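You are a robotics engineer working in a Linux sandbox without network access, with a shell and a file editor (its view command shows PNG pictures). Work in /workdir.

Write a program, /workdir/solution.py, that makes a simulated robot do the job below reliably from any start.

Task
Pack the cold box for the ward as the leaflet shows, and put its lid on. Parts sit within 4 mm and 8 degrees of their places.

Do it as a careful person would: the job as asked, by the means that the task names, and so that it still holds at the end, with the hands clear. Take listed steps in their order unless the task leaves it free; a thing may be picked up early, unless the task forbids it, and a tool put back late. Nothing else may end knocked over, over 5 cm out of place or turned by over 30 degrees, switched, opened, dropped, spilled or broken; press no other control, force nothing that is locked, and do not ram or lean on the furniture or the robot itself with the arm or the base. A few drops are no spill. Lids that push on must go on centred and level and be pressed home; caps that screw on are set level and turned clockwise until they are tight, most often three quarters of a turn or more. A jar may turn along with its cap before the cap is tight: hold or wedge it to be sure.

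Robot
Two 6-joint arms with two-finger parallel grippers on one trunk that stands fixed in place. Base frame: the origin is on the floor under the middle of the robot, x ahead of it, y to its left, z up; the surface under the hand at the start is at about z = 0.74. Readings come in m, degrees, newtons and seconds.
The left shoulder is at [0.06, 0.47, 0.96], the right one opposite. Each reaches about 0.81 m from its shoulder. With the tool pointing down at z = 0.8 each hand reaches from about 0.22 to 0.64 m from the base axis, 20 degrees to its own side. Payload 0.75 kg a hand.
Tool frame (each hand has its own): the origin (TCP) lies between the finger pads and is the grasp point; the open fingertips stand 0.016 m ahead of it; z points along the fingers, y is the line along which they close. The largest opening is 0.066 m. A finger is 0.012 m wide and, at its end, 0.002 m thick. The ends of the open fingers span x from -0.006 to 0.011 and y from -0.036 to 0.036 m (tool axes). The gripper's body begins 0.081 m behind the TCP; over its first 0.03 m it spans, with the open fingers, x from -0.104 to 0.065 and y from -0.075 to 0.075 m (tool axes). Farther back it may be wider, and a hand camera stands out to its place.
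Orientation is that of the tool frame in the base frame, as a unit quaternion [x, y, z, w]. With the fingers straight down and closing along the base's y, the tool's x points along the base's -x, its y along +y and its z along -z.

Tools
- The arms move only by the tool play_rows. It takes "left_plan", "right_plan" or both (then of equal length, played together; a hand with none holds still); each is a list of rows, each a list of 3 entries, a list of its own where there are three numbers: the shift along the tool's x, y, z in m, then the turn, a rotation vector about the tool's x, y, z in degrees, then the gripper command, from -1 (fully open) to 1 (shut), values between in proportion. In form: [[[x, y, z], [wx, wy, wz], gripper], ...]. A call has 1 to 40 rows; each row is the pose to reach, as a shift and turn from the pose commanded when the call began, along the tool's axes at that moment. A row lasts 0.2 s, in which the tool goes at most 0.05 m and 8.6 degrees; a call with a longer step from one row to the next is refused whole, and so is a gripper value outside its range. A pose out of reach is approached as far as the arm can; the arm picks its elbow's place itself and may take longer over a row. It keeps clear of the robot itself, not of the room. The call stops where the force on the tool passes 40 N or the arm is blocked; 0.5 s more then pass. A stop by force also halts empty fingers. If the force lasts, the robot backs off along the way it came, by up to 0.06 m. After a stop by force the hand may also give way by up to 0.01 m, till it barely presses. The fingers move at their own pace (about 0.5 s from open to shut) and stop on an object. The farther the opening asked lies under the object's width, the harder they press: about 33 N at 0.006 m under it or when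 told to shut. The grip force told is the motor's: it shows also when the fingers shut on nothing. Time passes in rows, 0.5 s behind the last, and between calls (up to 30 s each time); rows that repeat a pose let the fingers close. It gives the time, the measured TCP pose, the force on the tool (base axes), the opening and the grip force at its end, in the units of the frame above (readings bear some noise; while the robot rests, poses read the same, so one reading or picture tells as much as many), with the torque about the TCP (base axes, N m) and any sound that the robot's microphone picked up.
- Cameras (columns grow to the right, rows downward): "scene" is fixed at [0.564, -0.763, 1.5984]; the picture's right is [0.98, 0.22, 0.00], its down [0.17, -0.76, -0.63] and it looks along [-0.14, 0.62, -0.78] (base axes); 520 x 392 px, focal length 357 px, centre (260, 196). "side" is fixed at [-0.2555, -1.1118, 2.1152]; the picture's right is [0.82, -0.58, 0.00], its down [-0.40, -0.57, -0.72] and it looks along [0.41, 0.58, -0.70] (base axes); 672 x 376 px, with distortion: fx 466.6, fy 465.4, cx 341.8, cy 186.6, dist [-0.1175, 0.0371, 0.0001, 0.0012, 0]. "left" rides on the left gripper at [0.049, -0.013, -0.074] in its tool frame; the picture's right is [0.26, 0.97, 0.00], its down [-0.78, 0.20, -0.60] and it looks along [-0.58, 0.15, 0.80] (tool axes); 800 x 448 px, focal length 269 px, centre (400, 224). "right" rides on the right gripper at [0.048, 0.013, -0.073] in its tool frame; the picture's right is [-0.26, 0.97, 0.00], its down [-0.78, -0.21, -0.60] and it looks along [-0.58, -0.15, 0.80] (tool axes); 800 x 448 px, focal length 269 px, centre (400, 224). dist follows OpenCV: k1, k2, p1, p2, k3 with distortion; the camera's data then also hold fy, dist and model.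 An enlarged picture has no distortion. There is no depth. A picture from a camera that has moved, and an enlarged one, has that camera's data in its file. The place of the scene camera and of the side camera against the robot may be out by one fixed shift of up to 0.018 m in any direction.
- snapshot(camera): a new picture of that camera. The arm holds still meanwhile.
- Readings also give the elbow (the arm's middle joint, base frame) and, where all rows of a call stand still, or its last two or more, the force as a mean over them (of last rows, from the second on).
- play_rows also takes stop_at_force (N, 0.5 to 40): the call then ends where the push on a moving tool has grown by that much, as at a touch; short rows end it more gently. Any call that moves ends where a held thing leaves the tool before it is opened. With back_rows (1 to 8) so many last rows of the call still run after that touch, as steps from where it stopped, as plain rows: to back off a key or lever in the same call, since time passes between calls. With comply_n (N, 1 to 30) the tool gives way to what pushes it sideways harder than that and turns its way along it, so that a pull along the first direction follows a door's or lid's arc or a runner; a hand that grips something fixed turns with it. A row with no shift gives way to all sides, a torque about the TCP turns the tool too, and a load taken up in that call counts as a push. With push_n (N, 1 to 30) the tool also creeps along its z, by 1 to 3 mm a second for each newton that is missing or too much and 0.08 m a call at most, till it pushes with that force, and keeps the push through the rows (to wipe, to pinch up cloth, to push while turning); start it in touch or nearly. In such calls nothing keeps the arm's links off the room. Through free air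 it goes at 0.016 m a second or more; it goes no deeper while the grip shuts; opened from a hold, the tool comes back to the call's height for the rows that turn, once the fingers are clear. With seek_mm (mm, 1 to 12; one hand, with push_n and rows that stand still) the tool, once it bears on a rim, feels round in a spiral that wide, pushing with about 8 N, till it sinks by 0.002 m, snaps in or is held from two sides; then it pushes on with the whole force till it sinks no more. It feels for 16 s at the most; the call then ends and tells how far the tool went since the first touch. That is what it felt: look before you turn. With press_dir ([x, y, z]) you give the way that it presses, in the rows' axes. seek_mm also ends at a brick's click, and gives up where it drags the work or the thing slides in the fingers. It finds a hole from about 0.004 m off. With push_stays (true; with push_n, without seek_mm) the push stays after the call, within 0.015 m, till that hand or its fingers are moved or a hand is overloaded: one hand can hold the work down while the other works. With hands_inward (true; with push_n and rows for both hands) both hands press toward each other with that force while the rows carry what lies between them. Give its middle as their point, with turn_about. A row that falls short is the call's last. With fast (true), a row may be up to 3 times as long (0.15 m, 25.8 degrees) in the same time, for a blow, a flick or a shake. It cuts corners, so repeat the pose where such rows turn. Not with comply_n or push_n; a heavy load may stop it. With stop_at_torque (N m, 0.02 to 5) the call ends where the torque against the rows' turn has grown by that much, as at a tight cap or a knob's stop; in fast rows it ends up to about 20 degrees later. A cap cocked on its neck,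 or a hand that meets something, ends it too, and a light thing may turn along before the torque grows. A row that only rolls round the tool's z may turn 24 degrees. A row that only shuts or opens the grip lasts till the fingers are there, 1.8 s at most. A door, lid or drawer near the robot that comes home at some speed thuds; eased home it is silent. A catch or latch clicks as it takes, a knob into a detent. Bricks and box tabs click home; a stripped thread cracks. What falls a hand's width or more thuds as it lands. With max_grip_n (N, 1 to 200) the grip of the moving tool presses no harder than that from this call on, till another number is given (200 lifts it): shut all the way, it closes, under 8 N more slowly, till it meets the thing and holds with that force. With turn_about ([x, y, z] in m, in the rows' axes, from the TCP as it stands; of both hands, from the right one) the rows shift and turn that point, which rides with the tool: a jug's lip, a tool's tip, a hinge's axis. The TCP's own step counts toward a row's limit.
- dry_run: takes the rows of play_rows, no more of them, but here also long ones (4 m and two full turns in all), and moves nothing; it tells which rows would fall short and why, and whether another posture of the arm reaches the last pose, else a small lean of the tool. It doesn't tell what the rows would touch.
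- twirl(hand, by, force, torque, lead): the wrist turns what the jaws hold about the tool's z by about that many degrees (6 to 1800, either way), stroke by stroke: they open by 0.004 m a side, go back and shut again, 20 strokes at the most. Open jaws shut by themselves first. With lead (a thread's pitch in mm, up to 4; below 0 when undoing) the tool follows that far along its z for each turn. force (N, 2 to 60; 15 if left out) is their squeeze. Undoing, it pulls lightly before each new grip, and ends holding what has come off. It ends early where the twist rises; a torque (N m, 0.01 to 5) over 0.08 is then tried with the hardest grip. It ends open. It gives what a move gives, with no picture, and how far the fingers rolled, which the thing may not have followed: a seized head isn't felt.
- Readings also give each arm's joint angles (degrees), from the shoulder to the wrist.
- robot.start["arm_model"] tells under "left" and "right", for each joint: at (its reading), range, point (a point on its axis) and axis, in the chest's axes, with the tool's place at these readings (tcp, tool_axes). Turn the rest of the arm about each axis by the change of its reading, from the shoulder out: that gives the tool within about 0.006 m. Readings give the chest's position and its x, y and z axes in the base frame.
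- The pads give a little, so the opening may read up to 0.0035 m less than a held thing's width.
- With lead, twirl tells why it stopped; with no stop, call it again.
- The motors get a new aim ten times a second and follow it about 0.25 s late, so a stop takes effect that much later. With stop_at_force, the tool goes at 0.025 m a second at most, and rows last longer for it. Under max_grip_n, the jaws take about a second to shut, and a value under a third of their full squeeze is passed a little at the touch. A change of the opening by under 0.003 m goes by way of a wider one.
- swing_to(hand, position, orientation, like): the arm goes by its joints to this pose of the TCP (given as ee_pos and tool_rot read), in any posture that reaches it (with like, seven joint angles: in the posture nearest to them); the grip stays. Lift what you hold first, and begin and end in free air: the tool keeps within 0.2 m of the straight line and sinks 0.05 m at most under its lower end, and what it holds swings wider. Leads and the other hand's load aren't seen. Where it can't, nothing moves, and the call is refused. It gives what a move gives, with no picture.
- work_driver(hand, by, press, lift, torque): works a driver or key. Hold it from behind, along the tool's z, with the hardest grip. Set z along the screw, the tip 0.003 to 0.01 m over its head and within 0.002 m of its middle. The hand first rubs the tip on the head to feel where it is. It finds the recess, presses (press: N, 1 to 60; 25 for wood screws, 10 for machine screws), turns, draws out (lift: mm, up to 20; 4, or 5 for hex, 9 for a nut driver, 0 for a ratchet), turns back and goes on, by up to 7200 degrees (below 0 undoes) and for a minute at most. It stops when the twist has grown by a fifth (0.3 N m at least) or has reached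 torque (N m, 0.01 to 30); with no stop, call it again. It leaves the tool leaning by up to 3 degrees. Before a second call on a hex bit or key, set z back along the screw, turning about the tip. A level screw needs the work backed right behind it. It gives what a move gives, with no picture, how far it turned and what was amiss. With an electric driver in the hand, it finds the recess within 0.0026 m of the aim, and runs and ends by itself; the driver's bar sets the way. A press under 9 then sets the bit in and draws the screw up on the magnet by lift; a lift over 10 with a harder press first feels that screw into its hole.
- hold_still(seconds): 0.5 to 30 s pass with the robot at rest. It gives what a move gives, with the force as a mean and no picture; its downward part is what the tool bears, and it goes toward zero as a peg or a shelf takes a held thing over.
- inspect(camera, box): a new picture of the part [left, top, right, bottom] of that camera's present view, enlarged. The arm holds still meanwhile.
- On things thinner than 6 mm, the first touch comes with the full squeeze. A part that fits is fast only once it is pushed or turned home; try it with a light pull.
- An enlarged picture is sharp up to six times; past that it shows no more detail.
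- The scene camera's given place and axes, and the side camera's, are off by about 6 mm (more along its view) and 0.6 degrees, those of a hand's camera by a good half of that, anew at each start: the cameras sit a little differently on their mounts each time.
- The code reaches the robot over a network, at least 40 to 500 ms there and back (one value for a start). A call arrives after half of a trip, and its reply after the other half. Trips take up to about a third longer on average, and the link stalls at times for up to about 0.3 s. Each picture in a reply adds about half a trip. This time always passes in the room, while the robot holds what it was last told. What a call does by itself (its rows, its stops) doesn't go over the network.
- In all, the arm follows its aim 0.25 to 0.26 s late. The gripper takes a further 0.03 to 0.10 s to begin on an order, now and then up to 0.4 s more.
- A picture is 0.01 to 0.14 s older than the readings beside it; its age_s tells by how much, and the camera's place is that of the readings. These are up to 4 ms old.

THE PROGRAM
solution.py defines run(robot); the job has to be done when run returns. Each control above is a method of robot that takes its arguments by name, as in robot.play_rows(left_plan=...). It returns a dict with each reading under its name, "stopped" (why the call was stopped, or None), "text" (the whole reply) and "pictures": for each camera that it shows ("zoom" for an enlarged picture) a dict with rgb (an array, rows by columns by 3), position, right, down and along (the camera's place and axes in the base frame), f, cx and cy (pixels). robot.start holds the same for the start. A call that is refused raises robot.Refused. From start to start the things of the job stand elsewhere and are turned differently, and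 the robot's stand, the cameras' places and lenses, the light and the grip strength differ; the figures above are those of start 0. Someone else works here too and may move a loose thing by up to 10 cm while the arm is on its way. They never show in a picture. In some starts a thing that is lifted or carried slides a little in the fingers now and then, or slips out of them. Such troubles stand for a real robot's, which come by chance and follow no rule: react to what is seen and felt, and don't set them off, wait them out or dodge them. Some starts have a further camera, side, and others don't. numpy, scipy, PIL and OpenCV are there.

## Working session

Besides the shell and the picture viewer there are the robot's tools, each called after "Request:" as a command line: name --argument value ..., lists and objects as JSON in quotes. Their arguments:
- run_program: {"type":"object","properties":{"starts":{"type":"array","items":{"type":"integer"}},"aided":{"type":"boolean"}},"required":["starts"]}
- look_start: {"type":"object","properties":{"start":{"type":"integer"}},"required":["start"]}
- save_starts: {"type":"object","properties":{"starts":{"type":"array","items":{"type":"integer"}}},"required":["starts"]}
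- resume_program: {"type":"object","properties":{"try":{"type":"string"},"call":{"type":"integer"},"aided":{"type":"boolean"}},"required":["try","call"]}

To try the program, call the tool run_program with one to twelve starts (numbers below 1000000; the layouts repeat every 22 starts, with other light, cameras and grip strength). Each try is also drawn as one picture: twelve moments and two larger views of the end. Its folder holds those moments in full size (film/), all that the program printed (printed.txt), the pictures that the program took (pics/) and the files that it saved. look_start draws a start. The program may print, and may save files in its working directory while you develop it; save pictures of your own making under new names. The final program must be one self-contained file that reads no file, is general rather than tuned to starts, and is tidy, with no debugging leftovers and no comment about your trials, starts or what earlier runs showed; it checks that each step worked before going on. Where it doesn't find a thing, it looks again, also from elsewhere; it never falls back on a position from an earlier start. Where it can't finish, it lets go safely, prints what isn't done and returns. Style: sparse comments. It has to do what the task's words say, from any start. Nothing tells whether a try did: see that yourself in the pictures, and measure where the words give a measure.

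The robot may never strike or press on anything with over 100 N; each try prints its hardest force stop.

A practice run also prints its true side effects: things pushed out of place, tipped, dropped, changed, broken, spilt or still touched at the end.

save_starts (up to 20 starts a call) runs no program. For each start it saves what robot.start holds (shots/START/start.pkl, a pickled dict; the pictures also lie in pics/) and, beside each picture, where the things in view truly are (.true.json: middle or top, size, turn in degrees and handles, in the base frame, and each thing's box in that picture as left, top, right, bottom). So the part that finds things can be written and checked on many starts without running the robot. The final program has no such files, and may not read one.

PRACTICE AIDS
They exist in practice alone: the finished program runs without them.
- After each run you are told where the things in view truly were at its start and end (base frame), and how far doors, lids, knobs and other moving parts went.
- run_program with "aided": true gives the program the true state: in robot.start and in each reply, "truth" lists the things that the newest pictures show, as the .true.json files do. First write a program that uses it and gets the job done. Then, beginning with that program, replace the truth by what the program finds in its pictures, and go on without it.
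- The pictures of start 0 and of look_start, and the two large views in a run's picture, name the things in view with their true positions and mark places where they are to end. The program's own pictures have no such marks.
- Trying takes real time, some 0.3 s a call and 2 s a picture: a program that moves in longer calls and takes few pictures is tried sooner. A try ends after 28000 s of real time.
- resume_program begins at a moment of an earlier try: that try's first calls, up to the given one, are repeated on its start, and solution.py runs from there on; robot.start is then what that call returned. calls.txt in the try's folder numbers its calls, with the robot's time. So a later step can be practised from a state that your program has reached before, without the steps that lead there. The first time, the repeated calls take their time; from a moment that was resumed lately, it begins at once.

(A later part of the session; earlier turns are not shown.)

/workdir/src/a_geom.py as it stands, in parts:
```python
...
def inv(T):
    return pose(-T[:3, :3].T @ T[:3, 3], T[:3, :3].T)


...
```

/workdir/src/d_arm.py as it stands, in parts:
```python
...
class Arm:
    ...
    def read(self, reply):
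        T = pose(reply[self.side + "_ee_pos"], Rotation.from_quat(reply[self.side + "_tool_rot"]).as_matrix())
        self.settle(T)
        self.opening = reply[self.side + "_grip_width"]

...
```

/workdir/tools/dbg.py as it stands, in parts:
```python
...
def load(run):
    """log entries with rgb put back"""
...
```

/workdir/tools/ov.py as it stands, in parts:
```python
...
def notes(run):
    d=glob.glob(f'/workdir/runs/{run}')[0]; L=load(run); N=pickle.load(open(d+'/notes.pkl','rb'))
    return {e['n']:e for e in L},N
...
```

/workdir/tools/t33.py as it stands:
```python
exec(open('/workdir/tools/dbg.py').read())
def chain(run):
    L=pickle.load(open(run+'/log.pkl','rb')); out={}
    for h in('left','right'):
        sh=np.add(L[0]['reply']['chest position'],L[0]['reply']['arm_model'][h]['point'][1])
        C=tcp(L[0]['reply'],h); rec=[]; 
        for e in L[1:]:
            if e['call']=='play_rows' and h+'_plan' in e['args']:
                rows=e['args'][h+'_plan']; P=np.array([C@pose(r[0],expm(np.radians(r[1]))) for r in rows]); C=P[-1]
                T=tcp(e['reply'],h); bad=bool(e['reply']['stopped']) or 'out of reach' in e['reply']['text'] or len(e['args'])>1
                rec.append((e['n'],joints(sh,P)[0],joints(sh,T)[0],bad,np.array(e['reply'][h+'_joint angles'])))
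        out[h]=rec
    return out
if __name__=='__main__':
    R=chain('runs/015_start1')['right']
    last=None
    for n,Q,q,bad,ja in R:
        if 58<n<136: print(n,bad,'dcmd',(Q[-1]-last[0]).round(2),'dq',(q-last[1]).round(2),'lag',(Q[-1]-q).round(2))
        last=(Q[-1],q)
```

```bash
cd /workdir && ls runs | tail -12 && cat tools/ed.py tools/ov.py && pkill -f mon.txt; sed -n 1,140p runs/015_start1/debug.txt | grep -v "   part\|   box" | cut -c1-200
```

```text
012_start17
013_start0
013_start1
013_start17
013_start5
014_start0
015_start0
015_start1
015_start17
015_start2
015_start5
015_start9
def sub(p,old,new):
    p='/workdir/'+p; s=open(p).read(); assert old in s,(p,old[:60]); open(p,'w').write(s.replace(old,new))
def between(p,a,b,new):
    p='/workdir/'+p; s=open(p).read(); i=s.index(a); j=s.index(b,i) if b else len(s); open(p,'w').write(s[:i]+new+s[j:])
exec(open('/workdir/tools/dbg.py').read())
def notes(run):
    d=glob.glob(f'/workdir/runs/{run}')[0]; L=load(run); N=pickle.load(open(d+'/notes.pkl','rb'))
    return {e['n']:e for e in L},N
KN={k.name:k for k in KINDS}
def nview(L,nt):
    c,p=next(iter(L[nt['n']]['reply']['pictures'].items()))
    return View(withrgb(p),nt['cam'],blockers=moved(nt['tool'],finger_solids(nt['opening']),0.002))
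if __name__=='__main__':
    run=sys.argv[1]; ns=[int(x) for x in sys.argv[2].split(',')]; kinds=sys.argv[3].split(',') if len(sys.argv)>3 else None
    L,N=notes(run); ims=[]
    for n in ns:
        some={}
        for nt in N:
            if nt['n']==n and (kinds is None or nt['kind'] in kinds): some[(nt['kind'],nt['what'] if nt['what']!='part' else id(nt))]=nt
        if not some:
            p=next(iter(L[n]['reply']['pictures'].values())); im=cv2.imread(p['file'])
        else:
            v=nview(L,next(iter(some.values()))); im=draw(v,[(KN[nt['kind']],nt['T']) for nt in some.values()])
        cv2.putText(im,str(n),(5,20),0,.7,(0,255,255),2); ims.append(im)
    tile(ims,2 if len(ims)>1 else 1)
 21 MOVE cold box right at [ 0.48 -0.09  0.79] a7 p0 c0.0 > [0.33 0.  ] tilt 0 yaw -142 t=44
 26   grasp err [1.3 -1.7 2.7 mm 0.2 0.5 0.1 deg]
 33 MOVE cool pack right at [ 0.528 -0.554  0.778] a12 p-7 c1.2  t=76
 37   grasp err [-0.1 -0.1 -0.4 mm -0.0 0.1 -0.1 deg]
 40    load 122 0.94 [1.7 0.3 0.9 mm -0.0 -1.0 2.0 deg] open 15.9
 42    load 112 0.98 [-0.0 -0.3 0.3 mm -0.4 0.0 -0.0 deg] open 15.9
 45    load 117 0.99 [0.0 0.1 -0.2 mm 0.0 -0.1 -0.1 deg] open 15.9
 45    align [0.1 2.2 90.3 mm 0.6 -0.5 -0.6 deg] 2.4 TRUE centre in box [ 74.   2. 142.] yaw 179 tilt 1
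 47    load 89 0.95 [-0.0 -0.1 0.0 mm -0.0 0.0 -0.1 deg] open 15.9
 47    enter [-1.7 -1.1 72.2 mm 0.2 0.5 -0.6 deg] 2.5 TRUE centre in box [ 73.  -1. 124.] yaw -180 tilt 1
 49    load 64 0.94 [0.1 0.1 0.2 mm 0.1 -0.0 -0.1 deg] open 15.9
 49    align [-0.5 -2.0 58.9 mm -0.3 0.4 -0.3 deg] 2.2 TRUE centre in box [ 78.  -2. 111.] yaw -180 tilt 1
 51    load 67 0.96 [0.0 -0.1 -0.1 mm -0.1 -0.0 -0.0 deg] open 15.9
 51    align [-1.0 -0.5 63.3 mm 0.2 0.0 0.1 deg] 1.2 TRUE centre in box [ 77.  -1. 115.] yaw -180 tilt 1
 53    load 58 0.97 [0.1 0.2 0.1 mm 0.1 -0.0 -0.0 deg] open 15.9
 53    enter [-0.4 0.4 37.8 mm 0.1 0.2 0.2 deg] 0.8 TRUE centre in box [78.  0. 90.] yaw -180 tilt 1
 54    home [-1.4 0.7 1.3 mm -0.0 0.4 0.0 deg] 1.6 
 58  SEATED cool pack True [76.6  0.  51.5] err 1.9 mm 1.2 deg TRUE centre in box [78.  0. 53.] yaw -180 tilt 0
 58 MOVE cool pack right at [ 0.339 -0.286  0.778] a0 p22 c2.8  t=114
 62   grasp err [-0.3 -0.9 0.2 mm 0.2 0.4 -0.0 deg]
 65    load 184 0.96 [-2.2 0.2 0.2 mm 0.4 -0.1 0.2 deg] open 16.0
 67    load 181 0.99 [-0.4 -0.1 0.2 mm 0.0 -0.0 0.1 deg] open 15.7
 70    load 173 0.92 [0.0 -0.1 -0.1 mm 0.1 0.1 -0.1 deg] open 15.7
 70    align [1.4 -4.1 89.6 mm 0.1 -0.2 0.1 deg] 4.3 TRUE centre in box [-74.  -5. 142.] yaw -180 tilt 1
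 72    load 159 0.85 [-0.3 0.2 0.1 mm 0.2 0.2 0.3 deg] open 15.7
 72    align [-1.0 2.4 93.6 mm -0.4 -0.2 0.3 deg] 2.8 TRUE centre in box [-76.   2. 146.] yaw -180 tilt 1
 74    load 166 0.91 [-0.1 -0.2 -0.0 mm -0.1 0.1 0.0 deg] open 15.7
 74    enter [-0.1 -2.8 72.0 mm 0.1 -0.1 0.3 deg] 2.9 TRUE centre in box [-75.  -3. 124.] yaw -180 tilt 2
 76    load 174 0.93 [-0.6 0.0 0.0 mm -0.0 0.5 -0.0 deg] open 16.0
 76    align [0.5 -1.8 59.1 mm -0.0 -0.7 -0.3 deg] 2.0 TRUE centre in box [-79.  -3. 111.] yaw 179 tilt 1
 78    load 159 0.92 [-0.9 -0.0 0.3 mm -0.0 0.6 0.1 deg] open 16.0
 78    enter [0.7 -0.9 40.4 mm 0.1 -0.8 0.2 deg] 1.3 TRUE centre in box [-79.  -2.  92.] yaw -180 tilt 1
 79    home [-11.6 -0.5 22.5 mm -0.6 2.6 0.0 deg] 11.6 
 83    load 199 0.99 [-6.8 0.0 0.0 mm -0.1 6.2 0.5 deg] open 15.9
 86    load 175 0.86 [-0.2 0.0 0.0 mm 0.1 0.4 -0.1 deg] open 15.9
 86    align [1.3 -6.2 93.1 mm -0.3 -0.3 0.1 deg] 6.3 TRUE centre in box [-74.  -6. 145.] yaw -180 tilt 1
 88    load 176 0.87 [-0.2 0.0 -0.0 mm 0.1 0.2 0.2 deg] open 15.9
 88    align [-0.4 3.5 88.4 mm 0.1 -0.6 0.0 deg] 3.5 TRUE centre in box [-76.   3. 140.] yaw -180 tilt 1
 90    load 167 0.83 [-0.0 -0.0 0.0 mm 0.0 0.1 0.0 deg] open 15.9
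 90    align [0.6 -3.2 93.1 mm 0.0 -0.4 0.3 deg] 3.4 TRUE centre in box [-74.  -3. 145.] yaw -180 tilt 1
 92    load 185 0.92 [-0.1 0.1 0.0 mm 0.1 0.1 0.1 deg] open 15.9
 92    align [-2.3 0.6 92.0 mm -0.4 0.0 0.2 deg] 2.5 TRUE centre in box [-77.   1. 144.] yaw -180 tilt 2
 94    load 183 0.92 [-0.0 -0.1 -0.1 mm -0.1 0.1 -0.1 deg] open 15.9
 94    enter [-0.4 -2.8 76.0 mm 0.4 0.1 0.2 deg] 2.8 TRUE centre in box [-75.  -3. 128.] yaw -180 tilt 2
 96    load 189 0.91 [-1.5 0.2 0.1 mm -0.1 0.8 -0.3 deg] open 15.9
 96    align [0.2 0.9 63.9 mm 0.4 -0.7 -0.3 deg] 1.0 TRUE centre in box [-79.   0. 116.] yaw -180 tilt 0
 98    load 158 0.84 [-1.2 0.0 0.1 mm -0.0 0.8 0.1 deg] open 15.9
 98    enter [0.4 0.7 40.4 mm 0.3 -0.6 0.1 deg] 0.9 TRUE centre in box [-80.   1.  92.] yaw -180 tilt 0
 99    home [-13.5 -0.6 21.9 mm -0.4 3.1 -0.2 deg] 13.7 
103    load 193 0.96 [-7.5 -0.1 0.2 mm 0.1 7.0 1.6 deg] open 15.8
106    load 170 0.83 [0.3 -0.0 0.0 mm 0.1 0.2 -0.4 deg] open 15.8
106    align [5.1 -6.2 88.3 mm -0.1 -1.3 -0.1 deg] 8.1 TRUE centre in box [-71.  -5. 140.] yaw -180 tilt 0
108    load 183 0.90 [0.0 -0.1 -0.1 mm -0.2 0.0 -0.0 deg] open 15.8
108    align [-3.0 2.8 95.2 mm 0.0 0.3 -0.4 deg] 4.4 TRUE centre in box [-79.   3. 147.] yaw -180 tilt 2
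110    load 184 0.90 [-0.1 -0.0 0.0 mm 0.0 0.1 0.0 deg] open 15.8
110    align [1.4 -1.7 91.0 mm 0.1 -0.3 0.2 deg] 2.4 TRUE centre in box [-74.  -0. 143.] yaw -179 tilt 1
112    load 181 0.89 [-0.1 0.1 0.0 mm 0.1 0.1 -0.2 deg] open 15.8
112    enter [-0.3 0.8 71.9 mm 0.1 -0.5 -0.3 deg] 1.0 TRUE centre in box [-77.   1. 124.] yaw -180 tilt 1
114    load 183 0.91 [-0.2 0.0 0.1 mm 0.0 0.0 0.1 deg] open 15.8
114    align [1.4 2.1 57.0 mm 0.4 -0.6 -0.1 deg] 2.5 TRUE centre in box [-79.   3. 109.] yaw -180 tilt 1
116    load 166 0.81 [-1.5 0.1 0.0 mm 0.0 0.9 0.1 deg] open 15.8
116    align [1.0 0.1 60.3 mm -0.1 -0.9 0.0 deg] 1.0 TRUE centre in box [-79.   1. 112.] yaw -180 tilt 0
118    load 171 0.90 [-3.9 0.0 0.3 mm 0.2 3.6 0.6 deg] open 15.8
118    enter [3.3 -3.5 42.2 mm -0.3 -3.5 0.7 deg] 5.3 TRUE centre in box [-80.  -3.  94.] yaw -180 tilt 1
119    home [-9.9 -4.1 19.5 mm -0.4 2.7 0.2 deg] 10.9 
123    load 160 0.84 [-8.0 -0.1 0.2 mm -0.0 6.9 0.7 deg] open 15.8
126    load 136 0.73 [-0.5 -0.1 -0.0 mm -0.1 0.5 -0.2 deg] open 15.8
126    align [2.8 -7.3 89.9 mm 0.1 -0.7 0.6 deg] 8.1 TRUE centre in box [-72.  -9. 143.] yaw -179 tilt 2
128    load 141 0.75 [-0.1 0.1 0.0 mm 0.1 0.3 0.1 deg] open 15.8
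128    align [-1.8 2.2 92.9 mm -0.2 -0.4 -0.5 deg] 3.3 TRUE centre in box [-77.   1. 145.] yaw -180 tilt 2
130    load 136 0.73 [-0.0 -0.0 -0.0 mm -0.0 0.1 -0.1 deg] open 15.8
130    align [-0.7 -3.0 92.6 mm -0.1 -0.1 0.0 deg] 3.1 TRUE centre in box [-74.  -4. 145.] yaw -180 tilt 3
132    load 137 0.73 [-0.0 0.0 0.0 mm 0.0 0.1 0.1 deg] open 15.8
132    align [-0.8 1.2 92.4 mm 0.1 -0.2 0.2 deg] 1.6 TRUE centre in box [-75.   0. 145.] yaw -180 tilt 3
134    load 136 0.73 [-0.0 0.0 -0.0 mm 0.0 0.1 0.1 deg] open 15.8
134    enter [-0.3 -1.7 74.2 mm -0.1 -0.1 0.2 deg] 1.8 TRUE centre in box [-75.  -3. 127.] yaw -180 tilt 3
136    load 132 0.72 [-2.1 0.2 0.0 mm 0.2 1.9 0.7 deg] open 16.0
136    align [0.9 -0.7 62.1 mm -0.2 -1.6 0.3 deg] 1.3 TRUE centre in box [-79.  -2. 115.] yaw -180 tilt 2
138    load 123 0.71 [-0.7 0.1 -0.0 mm 0.1 0.3 0.2 deg] open 15.4
138    enter [1.4 -2.5 40.6 mm -0.2 -0.7 0.6 deg] 3.2 TRUE centre in box [-77.  -3.  94.] yaw -179 tilt 2
139    home [-6.6 -2.6 12.4 mm -0.3 1.4 0.3 deg] 7.5 
143    load 163 0.89 [-3.2 0.3 0.1 mm 0.1 1.5 1.0 deg] open 15.4
145   down [-0.4 -4.1 -0.5 mm -0.5 -0.5 -0.4 deg]
148 MOVE cool pack right at [ 0.313 -0.197  0.777] a12 p22 c2.8  t=253
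153   grasp err [-0.5 0.1 0.1 mm -0.3 0.3 0.0 deg]
156    load 184 0.98 [1.9 0.1 0.5 mm -0.4 -0.4 0.1 deg] open 15.7
158    load 178 0.99 [0.2 0.0 0.0 mm 0.1 -0.1 -0.2 deg] open 15.7
161    load 173 0.94 [-0.0 0.0 -0.1 mm -0.0 -0.2 -0.3 deg] open 15.7
161    align [-0.2 -7.6 99.3 mm -0.3 0.3 0.5 deg] 7.7 TRUE centre in box [-75.  -6. 151.] yaw 0 tilt 2
163    load 168 0.91 [0.2 -0.2 0.1 mm -0.1 -0.1 0.1 deg] open 15.7
163    align [-2.2 2.7 91.7 mm -0.4 0.1 -0.3 deg] 3.6 TRUE centre in box [-77.   5. 144.] yaw -1 tilt 2
165    load 165 0.90 [-0.1 0.2 -0.2 mm -0.0 -0.1 0.1 deg] open 15.8
165    align [3.3 -3.1 94.1 mm 0.1 -0.5 0.3 deg] 4.8 TRUE centre in box [-73.  -3. 146.] yaw 0 tilt 1
167    load 167 0.90 [0.2 -0.2 0.1 mm -0.1 -0.1 0.4 deg] open 15.7
167    align [-3.3 5.2 95.2 mm -0.4 0.3 -0.4 deg] 6.4 TRUE centre in box [-79.   6. 147.] yaw -1 tilt 2
170    load 177 0.99 [-0.3 0.0 0.1 mm 0.2 0.4 0.1 deg] open 15.8
173    load 165 0.89 [0.2 0.0 0.0 mm -0.1 -0.3 0.2 deg] open 15.8
173    align [1.4 -7.9 99.0 mm -0.6 0.2 0.5 deg] 8.2 TRUE centre in box [-75.  -7. 151.] yaw 0 tilt 2
175    load 163 0.88 [-0.0 -0.1 -0.0 mm -0.1 -0.0 0.1 deg] open 15.8
175    align [-2.3 3.7 91.9 mm -0.5 0.0 -0.3 deg] 4.6 TRUE centre in box [-78.   4. 144.] yaw -1 tilt 2
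177    load 163 0.89 [0.0 0.0 -0.1 mm -0.0 -0.1 0.1 deg] open 15.8
177    align [1.9 -2.7 98.7 mm 0.6 -0.1 0.5 deg] 3.6 TRUE centre in box [-74.  -3. 151.] yaw 0 tilt 2
179    load 165 0.89 [0.1 -0.1 0.0 mm -0.1 -0.0 0.1 deg] open 15.8
179    align [-5.7 3.4 93.7 mm -0.2 0.8 -0.2 deg] 6.8 TRUE centre in box [-81.   4. 146.] yaw -1 tilt 3
182    load 177 0.99 [-0.3 0.1 0.0 mm 0.3 0.4 -0.2 deg] open 15.8
```

```bash
cd /workdir && grep -n "MOVE" runs/015_start9/debug.txt | head -30; awk '/MOVE vial (left|right)/{f=1} f' runs/015_start9/debug.txt | cut -c1-170 | head -90
```

```text
1: 21 MOVE cold box left at [0.558 0.02  0.79 ] a14 p15 c0.7 > [0.33 0.  ] tilt 0 yaw -134 t=42
5: 32 MOVE cool pack right at [ 0.447 -0.183  0.78 ] a0 p-7 c1.1  t=76
29: 56 MOVE cool pack right at [ 0.635 -0.526  0.782] a0 p22 c1.5  t=114
97:137 MOVE vial insert left at [0.677 0.35  0.78 ] a3 p22 c1.1  t=229
123:165 MOVE vial left at [0.554 0.391 0.77 ] a23 p0 c0.5  t=275
205:233 MOVE vial left at [0.495 0.357 0.767] a23 p0 c0.5  t=372
278:294 MOVE vial left at [0.492 0.359 0.767] a23 p0 c0.5  t=458
361:360 MOVE vial left at [0.493 0.358 0.766] a23 p0 c0.5  t=550
165 MOVE vial left at [0.554 0.391 0.77 ] a23 p0 c0.5  t=275
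167    part vial 57 1.00 [0.3 -0.9 -2.8 mm 0.7 -0.4 -0.5 deg]
170   grasp err [-0.5 0.6 -0.1 mm -0.3 -0.2 0.1 deg]
173    load 92 0.98 [-0.2 -0.2 -0.1 mm 0.0 0.8 -0.1 deg] open 26.2
175    load 92 0.98 [-0.0 -0.1 -0.0 mm -0.1 -0.0 0.0 deg] open 26.2
175    box 229 1.00 [-0.7 0.2 -0.6 mm 0.1 -0.2 0.2 deg]
177    load 87 0.92 [-0.0 -0.0 0.2 mm -0.0 -0.1 0.0 deg] open 26.2
177    box 138 0.86 [0.8 0.4 0.1 mm 0.0 0.1 -0.1 deg]
177    part vial insert 60 0.66 [0.0 -0.0 0.1 mm -0.0 -0.1 -0.1 deg]
177    align [-3.9 -3.8 25.3 mm -0.8 0.0 0.5 deg] 5.5 TRUE centre in box [-35. -32.  78.] yaw 110 tilt 1
179    load 88 0.93 [-0.0 -0.0 0.0 mm -0.0 -0.0 0.0 deg] open 26.2
179    box 144 0.98 [1.1 -0.9 0.8 mm -0.5 -0.1 0.0 deg]
179    part vial insert 85 0.77 [-1.2 0.7 -0.7 mm 0.2 0.2 0.0 deg]
179    align [-1.7 1.6 30.7 mm 0.6 0.4 -0.0 deg] 2.3 TRUE centre in box [-33. -27.  85.] yaw 109 tilt 1
181    load 87 0.92 [0.0 0.0 0.0 mm 0.0 -0.0 0.0 deg] open 26.2
181    box 148 0.99 [0.1 -0.3 0.1 mm -0.1 0.0 -0.0 deg]
181    part vial insert 82 0.75 [-0.1 0.0 -0.0 mm -0.0 0.0 0.1 deg]
181    align [-0.3 1.7 31.5 mm 0.6 0.1 -0.2 deg] 1.8 TRUE centre in box [-31. -27.  85.] yaw 109 tilt 0
183    load 88 0.93 [0.0 -0.0 -0.0 mm -0.0 -0.0 0.0 deg] open 26.2
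183    box 164 1.00 [-0.2 0.4 -0.1 mm 0.2 0.1 0.0 deg]
183    part vial insert 74 0.78 [0.3 -0.2 0.2 mm -0.0 -0.1 0.1 deg]
183    align [0.4 -1.5 28.1 mm -0.5 -0.2 -0.2 deg] 1.7 TRUE centre in box [-31. -30.  82.] yaw 109 tilt 1
185    load 81 0.85 [-0.1 -0.0 0.0 mm -0.0 0.1 0.0 deg] open 26.2
185    box 126 0.97 [0.9 -0.1 -0.1 mm -0.1 -0.2 -0.1 deg]
185    part vial insert 53 0.65 [-0.6 0.2 -0.2 mm 0.1 0.2 -0.0 deg]
185    enter [-0.8 -0.6 11.9 mm -0.1 0.4 0.3 deg] 1.1 TRUE centre in box [-32. -29.  66.] yaw 110 tilt 1
186    home [0.7 -0.4 7.7 mm 0.4 -0.3 -0.5 deg] 0.9 
190    load 92 0.96 [0.0 -0.0 -0.2 mm -0.0 -0.0 -0.0 deg] open 26.2
190    box 218 1.00 [-2.7 0.2 -0.5 mm 0.1 0.5 0.2 deg]
192    load 90 0.94 [-0.0 0.0 0.1 mm -0.0 -0.0 -0.0 deg] open 26.2
192    box 160 0.96 [0.6 0.9 0.0 mm 0.3 -0.0 -0.0 deg]
192    part vial insert 84 0.86 [-0.0 -0.4 0.1 mm -0.1 -0.1 -0.0 deg]
192    align [-2.7 -0.3 32.2 mm -0.3 0.3 0.3 deg] 2.8 TRUE centre in box [-33. -30.  85.] yaw 110 tilt 1
194    load 90 0.94 [-0.0 -0.0 -0.0 mm -0.0 0.0 -0.0 deg] open 26.2
194    box 152 0.93 [-0.2 0.2 -0.0 mm 0.1 0.1 0.0 deg]
194    part vial insert 77 0.86 [0.1 -0.2 0.2 mm 0.0 0.0 0.2 deg]
194    align [-0.7 0.6 28.9 mm 0.0 -0.3 0.1 deg] 0.9 TRUE centre in box [-31. -30.  82.] yaw 110 tilt 1
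196    load 82 0.86 [-0.1 0.0 0.0 mm 0.1 0.1 0.0 deg] open 26.3
196    box 121 0.89 [0.7 -0.0 -0.0 mm -0.0 -0.1 -0.1 deg]
196    part vial insert 55 0.70 [-0.3 1.2 -0.1 mm -0.0 0.0 0.1 deg]
196    enter [-0.5 -0.7 11.6 mm -0.1 0.4 0.1 deg] 0.9 TRUE centre in box [-30. -30.  65.] yaw 110 tilt 1
197    home [1.0 0.5 8.4 mm 0.1 -0.2 -0.6 deg] 1.3 
201    load 90 0.95 [0.1 0.0 -0.3 mm -0.1 -0.0 0.0 deg] open 26.3
201    box 238 1.00 [-1.0 -0.4 0.2 mm -0.1 -0.5 -0.0 deg]
204    load 91 0.95 [-0.1 -0.0 0.1 mm -0.0 0.0 -0.0 deg] open 26.3
204    box 154 1.00 [1.8 -0.5 0.4 mm -0.3 0.2 0.0 deg]
204    part vial insert 84 0.88 [-0.6 0.8 -0.7 mm 0.2 0.2 0.1 deg]
204    align [-1.5 -0.6 28.9 mm 0.1 -0.4 -0.3 deg] 1.7 TRUE centre in box [-32. -30.  83.] yaw 115 tilt 0
206    load 91 0.95 [-0.0 0.0 0.0 mm 0.1 -0.0 -0.0 deg] open 26.3
206    box 149 1.00 [0.2 0.1 0.2 mm -0.1 -0.0 0.0 deg]
206    part vial insert 90 0.85 [-0.1 0.1 -0.1 mm -0.0 -0.0 -0.1 deg]
206    align [-1.0 0.8 32.0 mm 0.1 0.2 0.2 deg] 1.3 TRUE centre in box [-31. -28.  86.] yaw 115 tilt 1
208    load 87 0.91 [-0.0 -0.0 0.0 mm 0.0 0.1 -0.0 deg] open 26.3
208    box 129 0.93 [0.6 -0.3 -0.0 mm -0.1 -0.1 -0.1 deg]
208    part vial insert 84 0.74 [-0.4 0.9 -0.2 mm 0.1 0.1 -0.2 deg]
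208    enter [0.4 -0.8 16.1 mm 0.2 -0.0 0.0 deg] 0.9 TRUE centre in box [-30. -30.  70.] yaw 115 tilt 0
209    home [1.4 0.2 13.6 mm 0.4 -0.3 -0.7 deg] 1.6 
213    load 93 0.97 [0.1 0.1 -0.2 mm 0.1 -0.2 -0.0 deg] open 26.3
213    box 214 1.00 [-2.8 0.6 -0.9 mm 0.1 0.5 0.2 deg]
215    load 90 0.94 [-0.0 0.0 0.1 mm -0.0 -0.0 0.0 deg] open 26.3
215    box 151 0.99 [2.3 -0.3 0.7 mm -0.1 -0.3 -0.1 deg]
215    part vial insert 86 0.86 [-0.9 0.5 -1.5 mm 0.1 0.0 0.1 deg]
215    align [-2.1 0.3 29.3 mm 0.1 0.7 -0.1 deg] 2.1 TRUE centre in box [-33. -28.  83.] yaw 109 tilt 1
217    load 90 0.94 [0.0 0.0 -0.0 mm 0.0 -0.0 -0.0 deg] open 26.2
217    box 165 1.00 [-0.3 0.0 -0.3 mm 0.1 0.1 0.0 deg]
217    part vial insert 79 0.83 [0.1 -0.2 0.2 mm -0.0 0.0 0.1 deg]
217    align [0.7 -1.4 29.3 mm -0.4 -0.3 -0.4 deg] 1.6 TRUE centre in box [-30. -30.  83.] yaw 109 tilt 1
219    load 91 0.95 [-0.0 -0.0 0.1 mm -0.0 0.0 0.0 deg] open 26.3
219    box 155 0.99 [0.2 0.1 0.4 mm -0.1 -0.1 -0.0 deg]
219    part vial insert 83 0.84 [-0.1 0.2 -0.1 mm 0.0 -0.0 -0.1 deg]
219    align [-1.9 0.1 30.2 mm 0.3 0.4 0.5 deg] 2.1 TRUE centre in box [-33. -28.  84.] yaw 110 tilt 1
221    load 89 0.94 [0.0 0.0 0.0 mm 0.0 -0.1 -0.0 deg] open 26.2
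221    box 155 0.99 [-0.0 -0.1 -0.2 mm -0.1 -0.1 -0.0 deg]
221    part vial insert 80 0.84 [-0.1 0.0 -0.1 mm -0.0 0.1 0.1 deg]
221    align [-0.4 0.2 30.7 mm 0.1 0.2 -0.0 deg] 0.5 TRUE centre in box [-31. -28.  85.] yaw 110 tilt 0
223    load 85 0.89 [-0.1 0.0 0.1 mm 0.0 0.1 -0.0 deg] open 26.2
223    box 125 0.96 [0.5 0.1 0.1 mm 0.0 -0.0 -0.1 deg]
223    part vial insert 60 0.73 [-0.2 0.1 0.0 mm 0.1 0.1 -0.0 deg]
223    enter [-0.5 -0.7 12.2 mm -0.3 0.1 -0.2 deg] 1.0 TRUE centre in box [-30. -29.  66.] yaw 109 tilt 1
224    home [0.5 -0.6 9.5 mm -0.1 -0.0 -0.4 deg] 0.9 
228    load 95 0.98 [-0.8 0.2 -0.3 mm -0.1 0.1 -0.0 deg] open 25.2
230   down [3.6 -1.9 -2.7 mm -0.2 -0.5 -0.0 deg]
233 MOVE vial left at [0.495 0.357 0.767] a23 p0 c0.5  t=372
235    part vial 54 1.00 [-1.4 1.1 0.0 mm -0.1 -0.2 0.6 deg]
237   grasp err [0.3 1.0 -0.7 mm 0.2 -0.1 -0.1 deg]
240    load 91 0.98 [-0.8 0.0 -0.3 mm 0.2 0.9 -0.1 deg] open 26.4
242    load 90 0.96 [-0.1 -0.0 0.0 mm -0.1 -0.0 -0.0 deg] open 26.4
242    box 225 1.00 [-2.6 -0.3 -1.1 mm -0.2 0.3 0.2 deg]
244    load 86 0.91 [-0.1 -0.0 0.2 mm -0.0 -0.1 -0.0 deg] open 26.4
244    box 159 0.96 [0.8 1.7 0.4 mm 0.7 0.1 0.0 deg]
```

```bash
cd /workdir && cat tools/dbg.py | head -60; cat tools/t35.py; cat tools/t34.py
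```

```text
import sys,glob,pickle,json,os
sys.path.insert(0,'/workdir/tools')
exec(''.join(open(f).read() for f in sorted(glob.glob('/workdir/src/*.py'))))
np.set_printoptions(precision=4,suppress=True,linewidth=170)
def draw(view,items,scale=1,others=(),crop=None):
    im=cv2.resize(view.rgb[...,::-1].astype('u1'),None,fx=scale,fy=scale,interpolation=cv2.INTER_CUBIC)
    for shape,T in items:
        P,t,n,w=measure(view,shape,T,3,others); uv=view.project(xf(T,P)); r=np.abs((n*(t-uv)).sum(1))
        for q,ww,rr in zip((uv+.5)*scale-.5,w,r):
            cv2.circle(im,(int(q[0]*16),int(q[1]*16)),14,(0,255,0) if ww>0 and rr<1.3 else (0,0,255),-1,cv2.LINE_AA,4)
    if crop: im=im[crop[1]*scale:crop[3]*scale,crop[0]*scale:crop[2]*scale]
    return im
def tile(ims,cols,out='/workdir/view/a.png',scale=1):
    ims=[cv2.resize(i,None,fx=scale,fy=scale,interpolation=cv2.INTER_AREA) if scale!=1 else i for i in ims]
    h=max(i.shape[0] for i in ims);w=max(i.shape[1] for i in ims); S=np.zeros(((len(ims)+cols-1)//cols*h,cols*w,3),np.uint8)
    for k,i in enumerate(ims): S[k//cols*h:k//cols*h+i.shape[0],k%cols*w:k%cols*w+i.shape[1]]=i
    cv2.imwrite(out,S)
def logpics(run): return [e for e in pickle.load(open(glob.glob(f'/workdir/runs/{run}*/log.pkl')[0],'rb')) if e['kind']=='pic']
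def vrect(view,T,ra,rb,res,grid=.005,ax=(0,1)):
    from rect import rect
    p={'rgb':view.rgb.astype('u1'),'f':view.f,'cx':view.c[0]+.5,'cy':view.c[1]+.5,'position':view.eye,'right':view.T[:3,0],'down':view.T[:3,1],'along':view.T[:3,2]}
    return rect(p,T[:3,3],T[:3,ax[0]],T[:3,ax[1]],ra,rb,res,grid)
def tcp(s,h): return pose(s[h+'_ee_pos'],Rotation.from_quat(s[h+'_tool_rot']).as_matrix())
def shapefit(make,x0,data,sig,rounds=(5,3,3,3),info=None):
    """alternate pose fits and shape updates; data: list of [view,T]"""
    x=np.array(x0,float); info=spread(.02,.02,5,5) if info is None else info
    for reach in rounds:
        sh=make(x); Js=[];rs=[]
        for i,(v,T) in enumerate(data):
            F=fit([v],sh,T,info,reaches=(reach,)); T=F.T; data[i][1]=T
            solids=moved(T,sh.solids,-.0006); rows=[]
            pert=[make(x+1e-5*np.eye(len(x))[k]) for k in range(len(x))]
            for ie,e in enumerate(sh.edges):
                P,uv,n=e.samples(v,T,3); ok=v.sees(xf(T,P),solids)
                if not ok.any(): continue
                P,uv,n=P[ok],uv[ok],n[ok]; r,sc=find_steps(v,e,uv,n,reach)
                W=xf(T,P); G=np.hstack([n*v.f,-(n*(uv-v.c)).sum(1,keepdims=True)])@v.T[:3,:3].T/v.depth(W)[:,None]
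                J=np.hstack([G,np.cross(W-xf(T,sh.centre),G)])
                if e.normal is None: order=cv2.convexHull(v.project(xf(T,e.points)).astype('f4'),returnPoints=False).ravel()
                else: order=np.arange(len(e.points))
                A=e.points[order];Bb=e.points[np.roll(order,-1)];d=Bb-A
                t=np.clip(((P[:,None]-A)*d).sum(2)/np.maximum((d*d).sum(1),1e-14),0,1); k=norm(A+t[...,None]*d-P[:,None],axis=2).argmin(1); t=t[np.arange(len(P)),k][:,None]
                S=[]
                for p in pert:
                    dp=(p.edges[ie].points-e.points)/1e-5; dP=dp[order[k]]*(1-t)+dp[np.roll(order,-1)[k]]*t
                    S.append((G*(dP@T[:3,:3].T)).sum(1))
                w=(sc>.2)/(1+(r/(.3*reach))**2)
                rows.append(np.hstack([J,np.array(S).T,r[:,None]])*w[:,None])
            M=np.vstack(rows); Jp=M[:,:6]; M=M[:,6:]
            M=M-Jp@np.linalg.solve(Jp.T@Jp+info,Jp.T@M); Js.append(M)
        M=np.vstack(Js); H=M[:,:-1].T@M[:,:-1]+np.diag(1/np.array(sig)**2)
        x=x+np.linalg.solve(H,M[:,:-1].T@M[:,-1]+(np.array(x0)-x)/np.array(sig)**2)
        print(np.round(x*1e3,2),'rms %.2f'%np.sqrt((M[:,-1]**2).mean()))
    print('sd',np.round(np.sqrt(np.diag(np.linalg.inv(H)))*1e3,2))
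    return x
DEBUG=False
NAMES={'cold box':BOX,'cool pack':PACK,'insulin vial':VIAL,'temperature logger':LOGGER,'vial insert':INSERT,'cold box lid':LID}
def load(run):
    """log entries with rgb put back"""
    d=glob.glob(f'/workdir/runs/{run}')[0]; L=pickle.load(open(d+'/log.pkl','rb'))
exec(open('/workdir/tools/ov.py').read().split("if __name__")[0])
import re
for run in sorted(glob.glob('runs/015*')+glob.glob('runs/013*')):
    L={e['n']:e for e in pickle.load(open(run+'/log.pkl','rb'))}; N=pickle.load(open(run+'/notes.pkl','rb'))
    for line in open(run+'/debug.txt'):
        m=re.match(r' *(\d+) +home \[(\S+) (\S+) (\S+) mm',line)
        if not m: continue
        n=int(m.group(1)); ld=[x for x in N if x['n']==n-1 and x['what']=='load']; bx=[x for x in N if x['n']<=n-1 and x['kind']=='cold box' and x['count']>30]
        if not ld or ld[0]['kind'] not in('vial','logger'): continue
        h='left' if 'left_plan' in L[n]['args'] else 'right'
        tool=shifted(ld[0]['tool'],np.subtract(L[n]['reply'][h+'_ee_pos'],L[n-2]['reply'][h+'_ee_pos'])); B=bx[-1]['T']
        post=xf(inv(tool)@B,(0,0,FLOOR+.072)); W=xf(inv(B)@tool,hand_points(ld[0]['opening']))
        print(run[5:],n,ld[0]['kind'],'h',m.group(4),'post',(post*1e3).round(0),'open %.0f'%(ld[0]['opening']*1e3),'model: post %.1f box %.1f'%(1e3*distance(W-[0,0,FLOOR],INSERT.slabs[1:]).min(),1e3*distance(W,BOX.slabs).min()),L[n]['reply'][h+'_contact_force'])
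exec(open('/workdir/tools/t33.py').read().split("if __name__")[0])
for run in sorted(glob.glob('runs/015*')+glob.glob('runs/013*')):
    for h,R in chain(run).items():
        S=[[] for _ in range(6)]; same=[[] for _ in range(6)]
        for a,b,c in zip(R,R[1:],R[2:]):
            if b[3] or c[3]: continue
            d0=b[2]-a[2]; dc=c[1][-1]-b[1][-1]; dq=c[2]-b[2]
            if np.abs(dq).max()>8 or np.abs(d0).max()>8: continue
            steps=np.diff(np.vstack([b[1][-1:],c[1]]),axis=0); prev=np.diff(np.vstack([a[1][-1:],b[1]]),axis=0)
            for j in range(6):
                mono=abs(np.abs(steps[:,j]).sum()-abs(dc[j]))<.1 and abs(np.abs(prev[:,j]).sum()-abs(prev[:,j].sum()))<.1
                if mono and abs(d0[j])>.25 and abs(dq[j])>.25:
                    loss=(dc[j]-dq[j])*np.sign(dq[j])/(2*loads(c[2])[0] if j==1 else 2)
                    (S if d0[j]*dq[j]<0 else same)[j].append(loss)
        f=lambda x:'%5.2f±%.2f(%2d)'%(np.median(x),1.48*np.median(np.abs(x-np.median(x))),len(x)) if len(x)>2 else ' '*14
        print(run[5:],h[0],'rev',' '.join(f(np.array(x)) for x in S))
        if run.endswith('015_start1'): print('             same',' '.join(f(np.array(x)) for x in same))
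```

```bash
cd /workdir && cat > tools/t36.py <<'E'
exec(open('/workdir/tools/ov.py').read().split("if __name__")[0])
import re
run=sys.argv[1]
L={e['n']:e for e in pickle.load(open('runs/'+run+'/log.pkl','rb'))}; N=pickle.load(open('runs/'+run+'/notes.pkl','rb'))
for n in range(int(sys.argv[2]),int(sys.argv[3])):
    e=L[n]; r=e['reply']
    if e['call']=='play_rows':
        h='left' if 'left_plan' in e['args'] else 'right'
        print(n,h,len(e['args'][h+'_plan']),np.array(e['args'][h+'_plan'][-1][0])*1e3,r[h+'_ee_pos'],r[h+'_contact_force'],r[h+'_wrist_torque'],r[h+'_grip_width'],r[h+'_joint angles'])
    elif r.get('truth'):
        print(n,'   ',[(t['name'][:9],t['centre'],t['yaw']) for t in r['truth'] if t['name'] in('cold box','vial insert')])
        ld=[x for x in N if x['n']==n and x['what']=='load']; bx=[x for x in N if x['n']==n and x['kind']=='cold box']
        if ld and bx:
            G=inv(bx[-1]['T'])@ld[0]['tool']; print('       tool in box',G[:3,3]*1e3,'x',G[:3,0],'y',G[:3,1])
E
python3 tools/t36.py 015_start9 183 226 | cut -c1-230; python3 tools/ov.py 015_start9 185,208
```

```text
183     [('cold box', [0.347, 0.015, 0.79], -135.0), ('vial inse', [0.349, 0.015, 0.792], -135.0)]
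       tool in box [-31.713  -26.4474  92.957 ] x [-0.1805 -0.9836 -0.0066] y [-0.9836  0.1805  0.0011]
184 left 6 [ 3.8111  1.0946 22.405 ] [0.3577, 0.0481, 0.8125] [1.5, -1.2, 6.3] [-0.08, 0.08, -0.09] 0.0262 [54.7, 42.5, 0.0, 72.8, 0.4, 65.1, 1.5]
185     [('cold box', [0.347, 0.015, 0.79], -135.0), ('vial inse', [0.349, 0.015, 0.792], -135.0)]
       tool in box [-33.0602 -25.6044  76.7992] x [-0.1716 -0.9851 -0.0128] y [-0.9851  0.1715  0.0121]
186 left 5 [-0.1422  1.3578 17.0956] [0.3573, 0.0478, 0.8087] [-6.3, 9.1, 21.1] [-0.62, 0.08, -0.38] 0.0262 [54.5, 42.6, 0.0, 73.6, 0.9, 63.8, 0.4]
187 left 3 [ -3.9921  -3.3136 -24.6559] [0.357, 0.048, 0.809] [2.2, -1.3, 1.3] [-0.43, -0.11, -0.12] 0.0262 [54.6, 42.5, 0.0, 73.6, 0.9, 63.9, 0.3]
188 left 13 [  -2.8664   -1.8006 -102.9937] [0.3566, 0.0485, 0.9005] [0.0, -0.9, -4.2] [-0.04, -0.05, 0.0] 0.0262 [54.5, 35.8, 0.0, 67.3, 1.0, 77.0, 0.3]
189 left 4 [-0.4943 -0.1702 13.4136] [0.3577, 0.0475, 0.9014] [-4.9, 8.2, -1.2] [-0.13, -0.04, -0.04] 0.0262 [54.5, 36.1, 0.0, 66.6, 0.9, 77.5, 0.6]
190     [('cold box', [0.347, 0.015, 0.79], -135.0), ('vial inse', [0.347, 0.016, 0.792], -135.0)]
       tool in box [-31.8386 -25.9254 166.1095] x [-0.1823 -0.9831 -0.0164] y [-0.9832  0.1824 -0.005 ]
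191 left 10 [ 6.6475  0.8506 75.6962] [0.3575, 0.0504, 0.8325] [1.0, -1.6, 1.8] [0.06, 0.07, -0.06] 0.0262 [54.7, 40.4, 0.0, 72.7, -0.1, 67.3, 2.1]
192     [('cold box', [0.347, 0.015, 0.79], -135.0), ('vial inse', [0.347, 0.016, 0.792], -135.0)]
       tool in box [-33.2148 -27.8665  97.1526] x [-0.1687 -0.9856 -0.0079] y [-0.9856  0.1686  0.0114]
193 left 2 [-0.2675 -2.9557  2.02  ] [0.3564, 0.0488, 0.8288] [1.1, 0.1, 2.2] [0.07, 0.04, 0.06] 0.0262 [54.8, 40.4, 0.0, 73.4, 0.3, 66.0, 1.9]
194     [('cold box', [0.347, 0.015, 0.79], -135.0), ('vial inse', [0.347, 0.016, 0.792], -135.0)]
       tool in box [-31.5075 -27.6058  93.8271] x [-0.1688 -0.9855 -0.017 ] y [-0.9856  0.1688  0.0012]
195 left 6 [ 0.9402  0.427  19.3355] [0.3562, 0.0485, 0.8115] [1.0, 0.3, 2.7] [-0.05, 0.08, -0.08] 0.0263 [55.0, 42.1, 0.0, 73.9, -0.3, 64.0, 2.4]
196     [('cold box', [0.347, 0.015, 0.79], -135.0), ('vial inse', [0.348, 0.015, 0.792], -135.0)]
       tool in box [-31.0012 -27.6616  76.5201] x [-0.1679 -0.9857 -0.0138] y [-0.9858  0.1677  0.0125]
197 left 5 [-1.219   3.6522 17.0801] [0.3564, 0.0473, 0.8088] [-7.6, 12.9, 20.1] [-0.61, 0.05, -0.33] 0.0263 [54.9, 42.4, 0.0, 73.9, 0.2, 63.4, 1.4]
198 left 3 [ -5.1361  -2.9243 -25.2578] [0.3557, 0.0477, 0.8088] [-1.7, 1.6, 0.7] [-0.33, -0.14, -0.14] 0.0263 [54.8, 42.4, 0.0, 73.9, 0.5, 63.6, 1.0]
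199 left 13 [  -3.0573   -1.4811 -102.5978] [0.3565, 0.0483, 0.9016] [0.3, 0.4, -3.6] [-0.08, -0.02, -0.04] 0.0263 [54.8, 35.7, 0.0, 67.3, 0.3, 77.1, 1.2]
200 left 5 [ 32.9607 -40.7099  -3.6207] [0.3083, 0.0475, 0.9106] [5.5, -8.3, -0.6] [0.05, 0.01, -0.04] 0.0263 [59.6, 29.6, 0.0, 76.0, -0.1, 74.1, 11.4]
201     [('cold box', [0.347, 0.015, 0.79], -135.0), ('vial inse', [0.348, 0.015, 0.792], -135.0)]
       tool in box [  5.7815 -61.0257 175.5096] x [-0.0865 -0.996  -0.0218] y [-0.9961  0.0862  0.0164]
202 left 5 [-34.3504  43.1533  17.6739] [0.357, 0.0495, 0.902] [-5.2, 6.9, -0.9] [-0.07, -0.04, 0.05] 0.0263 [54.6, 35.5, 0.0, 67.6, 0.4, 76.9, 6.6]
203 left 10 [ 3.9793  3.0794 76.333 ] [0.3582, 0.0496, 0.8299] [1.0, -0.9, 2.7] [0.06, 0.06, 0.01] 0.0263 [54.4, 40.5, 0.0, 73.0, 0.8, 66.5, 6.1]
204     [('cold box', [0.347, 0.015, 0.79], -135.0), ('vial inse', [0.348, 0.015, 0.792], -135.0)]
       tool in box [-33.2753 -27.078   93.9455] x [-0.0849 -0.9962 -0.0192] y [-0.9964  0.0849  0.0006]
205 left 2 [ -5.3815  -6.7865 -10.1895] [0.3589, 0.0484, 0.8327] [-3.7, 5.3, 0.0] [-0.02, -0.01, -0.06] 0.0263 [54.6, 40.8, 0.0, 71.9, 0.2, 67.5, 6.9]
206     [('cold box', [0.347, 0.015, 0.79], -135.0), ('vial inse', [0.348, 0.015, 0.792], -135.0)]
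       tool in box [-32.5024 -25.4547  97.0306] x [-0.0779 -0.9968 -0.0172] y [-0.9969  0.0777  0.0106]
207 left 7 [ 6.6664 -0.7891 30.2487] [0.3574, 0.0478, 0.8171] [-1.7, 3.4, 9.6] [-0.19, 0.11, -0.14] 0.0263 [54.6, 41.8, 0.0, 73.2, 0.6, 65.0, 6.4]
208     [('cold box', [0.347, 0.014, 0.79], -135.0), ('vial inse', [0.349, 0.014, 0.792], -135.0)]
       tool in box [-31.6167 -26.1482  81.1127] x [-0.0838 -0.9962 -0.022 ] y [-0.9965  0.0837  0.0063]
209 left 6 [-0.9891  2.361  16.9908] [0.3577, 0.0469, 0.815] [-6.8, 12.0, 29.0] [-0.76, 0.32, -0.51] 0.0263 [54.6, 42.0, 0.0, 73.3, 0.9, 64.4, 5.5]
210 left 4 [ -4.5859  -1.1918 -30.6181] [0.3574, 0.0472, 0.8153] [1.4, -0.3, 2.8] [-0.19, -0.05, -0.13] 0.0263 [54.6, 42.0, 0.0, 73.3, 0.9, 64.5, 5.2]
211 left 12 [ -3.1734  -1.9866 -97.1395] [0.357, 0.0477, 0.9003] [0.5, -0.3, -3.6] [-0.04, -0.05, 0.02] 0.0263 [54.5, 35.8, 0.0, 67.4, 1.0, 76.7, 5.3]
212 left 4 [ 0.3025 -1.3476 12.8404] [0.3583, 0.047, 0.9023] [-5.3, 8.3, -1.3] [-0.06, -0.04, 0.09] 0.0263 [54.5, 36.0, 0.0, 66.6, 0.8, 77.3, 1.5]
213     [('cold box', [0.347, 0.014, 0.79], -135.0), ('vial inse', [0.348, 0.013, 0.792], -135.0)]
       tool in box [-31.7549 -25.7996 167.2326] x [-0.1686 -0.9855 -0.0207] y [-0.9857  0.1687 -0.003 ]
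214 left 11 [ 4.9668  0.8534 76.6116] [0.3586, 0.0465, 0.8302] [1.6, -1.0, 1.7] [0.05, 0.02, 0.02] 0.0263 [54.9, 41.3, 0.0, 71.5, -0.2, 67.6, 1.5]
215     [('cold box', [0.347, 0.014, 0.79], -135.0), ('vial inse', [0.348, 0.013, 0.792], -135.0)]
       tool in box [-32.3594 -24.6654  94.3102] x [-0.1789 -0.9838 -0.0145] y [-0.9838  0.1786  0.0181]
216 left 2 [-2.5933  1.9563 -7.3677] [0.3557, 0.0457, 0.8299] [-0.4, -0.6, -0.6] [0.08, -0.01, 0.02] 0.0262 [54.8, 41.3, 0.0, 71.5, 0.9, 67.9, 0.9]
217     [('cold box', [0.347, 0.014, 0.79], -135.0), ('vial inse', [0.348, 0.013, 0.792], -135.0)]
       tool in box [-30.2009 -26.1792  94.2615] x [-0.1806 -0.9835 -0.0077] y [-0.9835  0.1806 -0.0018]
218 left 2 [-1.2282  1.321  -9.087 ] [0.3585, 0.047, 0.8309] [4.2, -5.8, -2.8] [-0.1, 0.0, -0.01] 0.0263 [54.7, 41.0, 0.0, 71.9, 0.2, 67.3, 1.9]
219     [('cold box', [0.347, 0.014, 0.79], -135.0), ('vial inse', [0.348, 0.013, 0.792], -135.0)]
       tool in box [-32.4962 -25.0369  95.191 ] x [-0.1676 -0.9857 -0.0181] y [-0.9858  0.1674  0.012 ]
220 left 2 [ 0.1799 -1.8433 10.7695] [0.3576, 0.0458, 0.8316] [-5.2, 7.2, 0.7] [-0.02, -0.08, 0.06] 0.0262 [54.7, 41.2, 0.0, 71.4, 0.6, 67.7, 1.3]
221     [('cold box', [0.347, 0.014, 0.79], -135.0), ('vial inse', [0.348, 0.013, 0.792], -135.0)]
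       tool in box [-31.1562 -24.8185  95.6535] x [-0.1747 -0.9845 -0.0152] y [-0.9846  0.1746  0.0067]
222 left 7 [ 4.8705  2.4833 25.3288] [0.3572, 0.0462, 0.8128] [-1.6, -0.1, 4.6] [0.0, 0.01, -0.1] 0.0262 [54.7, 42.8, 0.0, 72.2, 0.8, 65.6, 1.0]
223     [('cold box', [0.347, 0.014, 0.79], -135.0), ('vial inse', [0.348, 0.013, 0.792], -135.0)]
       tool in box [-31.5385 -25.3315  77.1402] x [-0.1772 -0.9841 -0.0104] y [-0.9842  0.1771  0.0043]
224 left 5 [-0.159  -0.0376 16.8917] [0.3571, 0.046, 0.8106] [-7.1, 10.2, 21.5] [-0.56, 0.19, -0.4] 0.0262 [54.7, 43.0, 0.0, 72.4, 0.8, 65.0, 0.7]
225 left 3 [ -4.0095  -2.3047 -26.421 ] [0.3564, 0.0468, 0.8113] [-2.5, 3.9, -0.5] [-0.16, -0.02, -0.03] 0.0262 [54.7, 42.9, 0.0, 72.5, 0.8, 65.3, 0.7]
```

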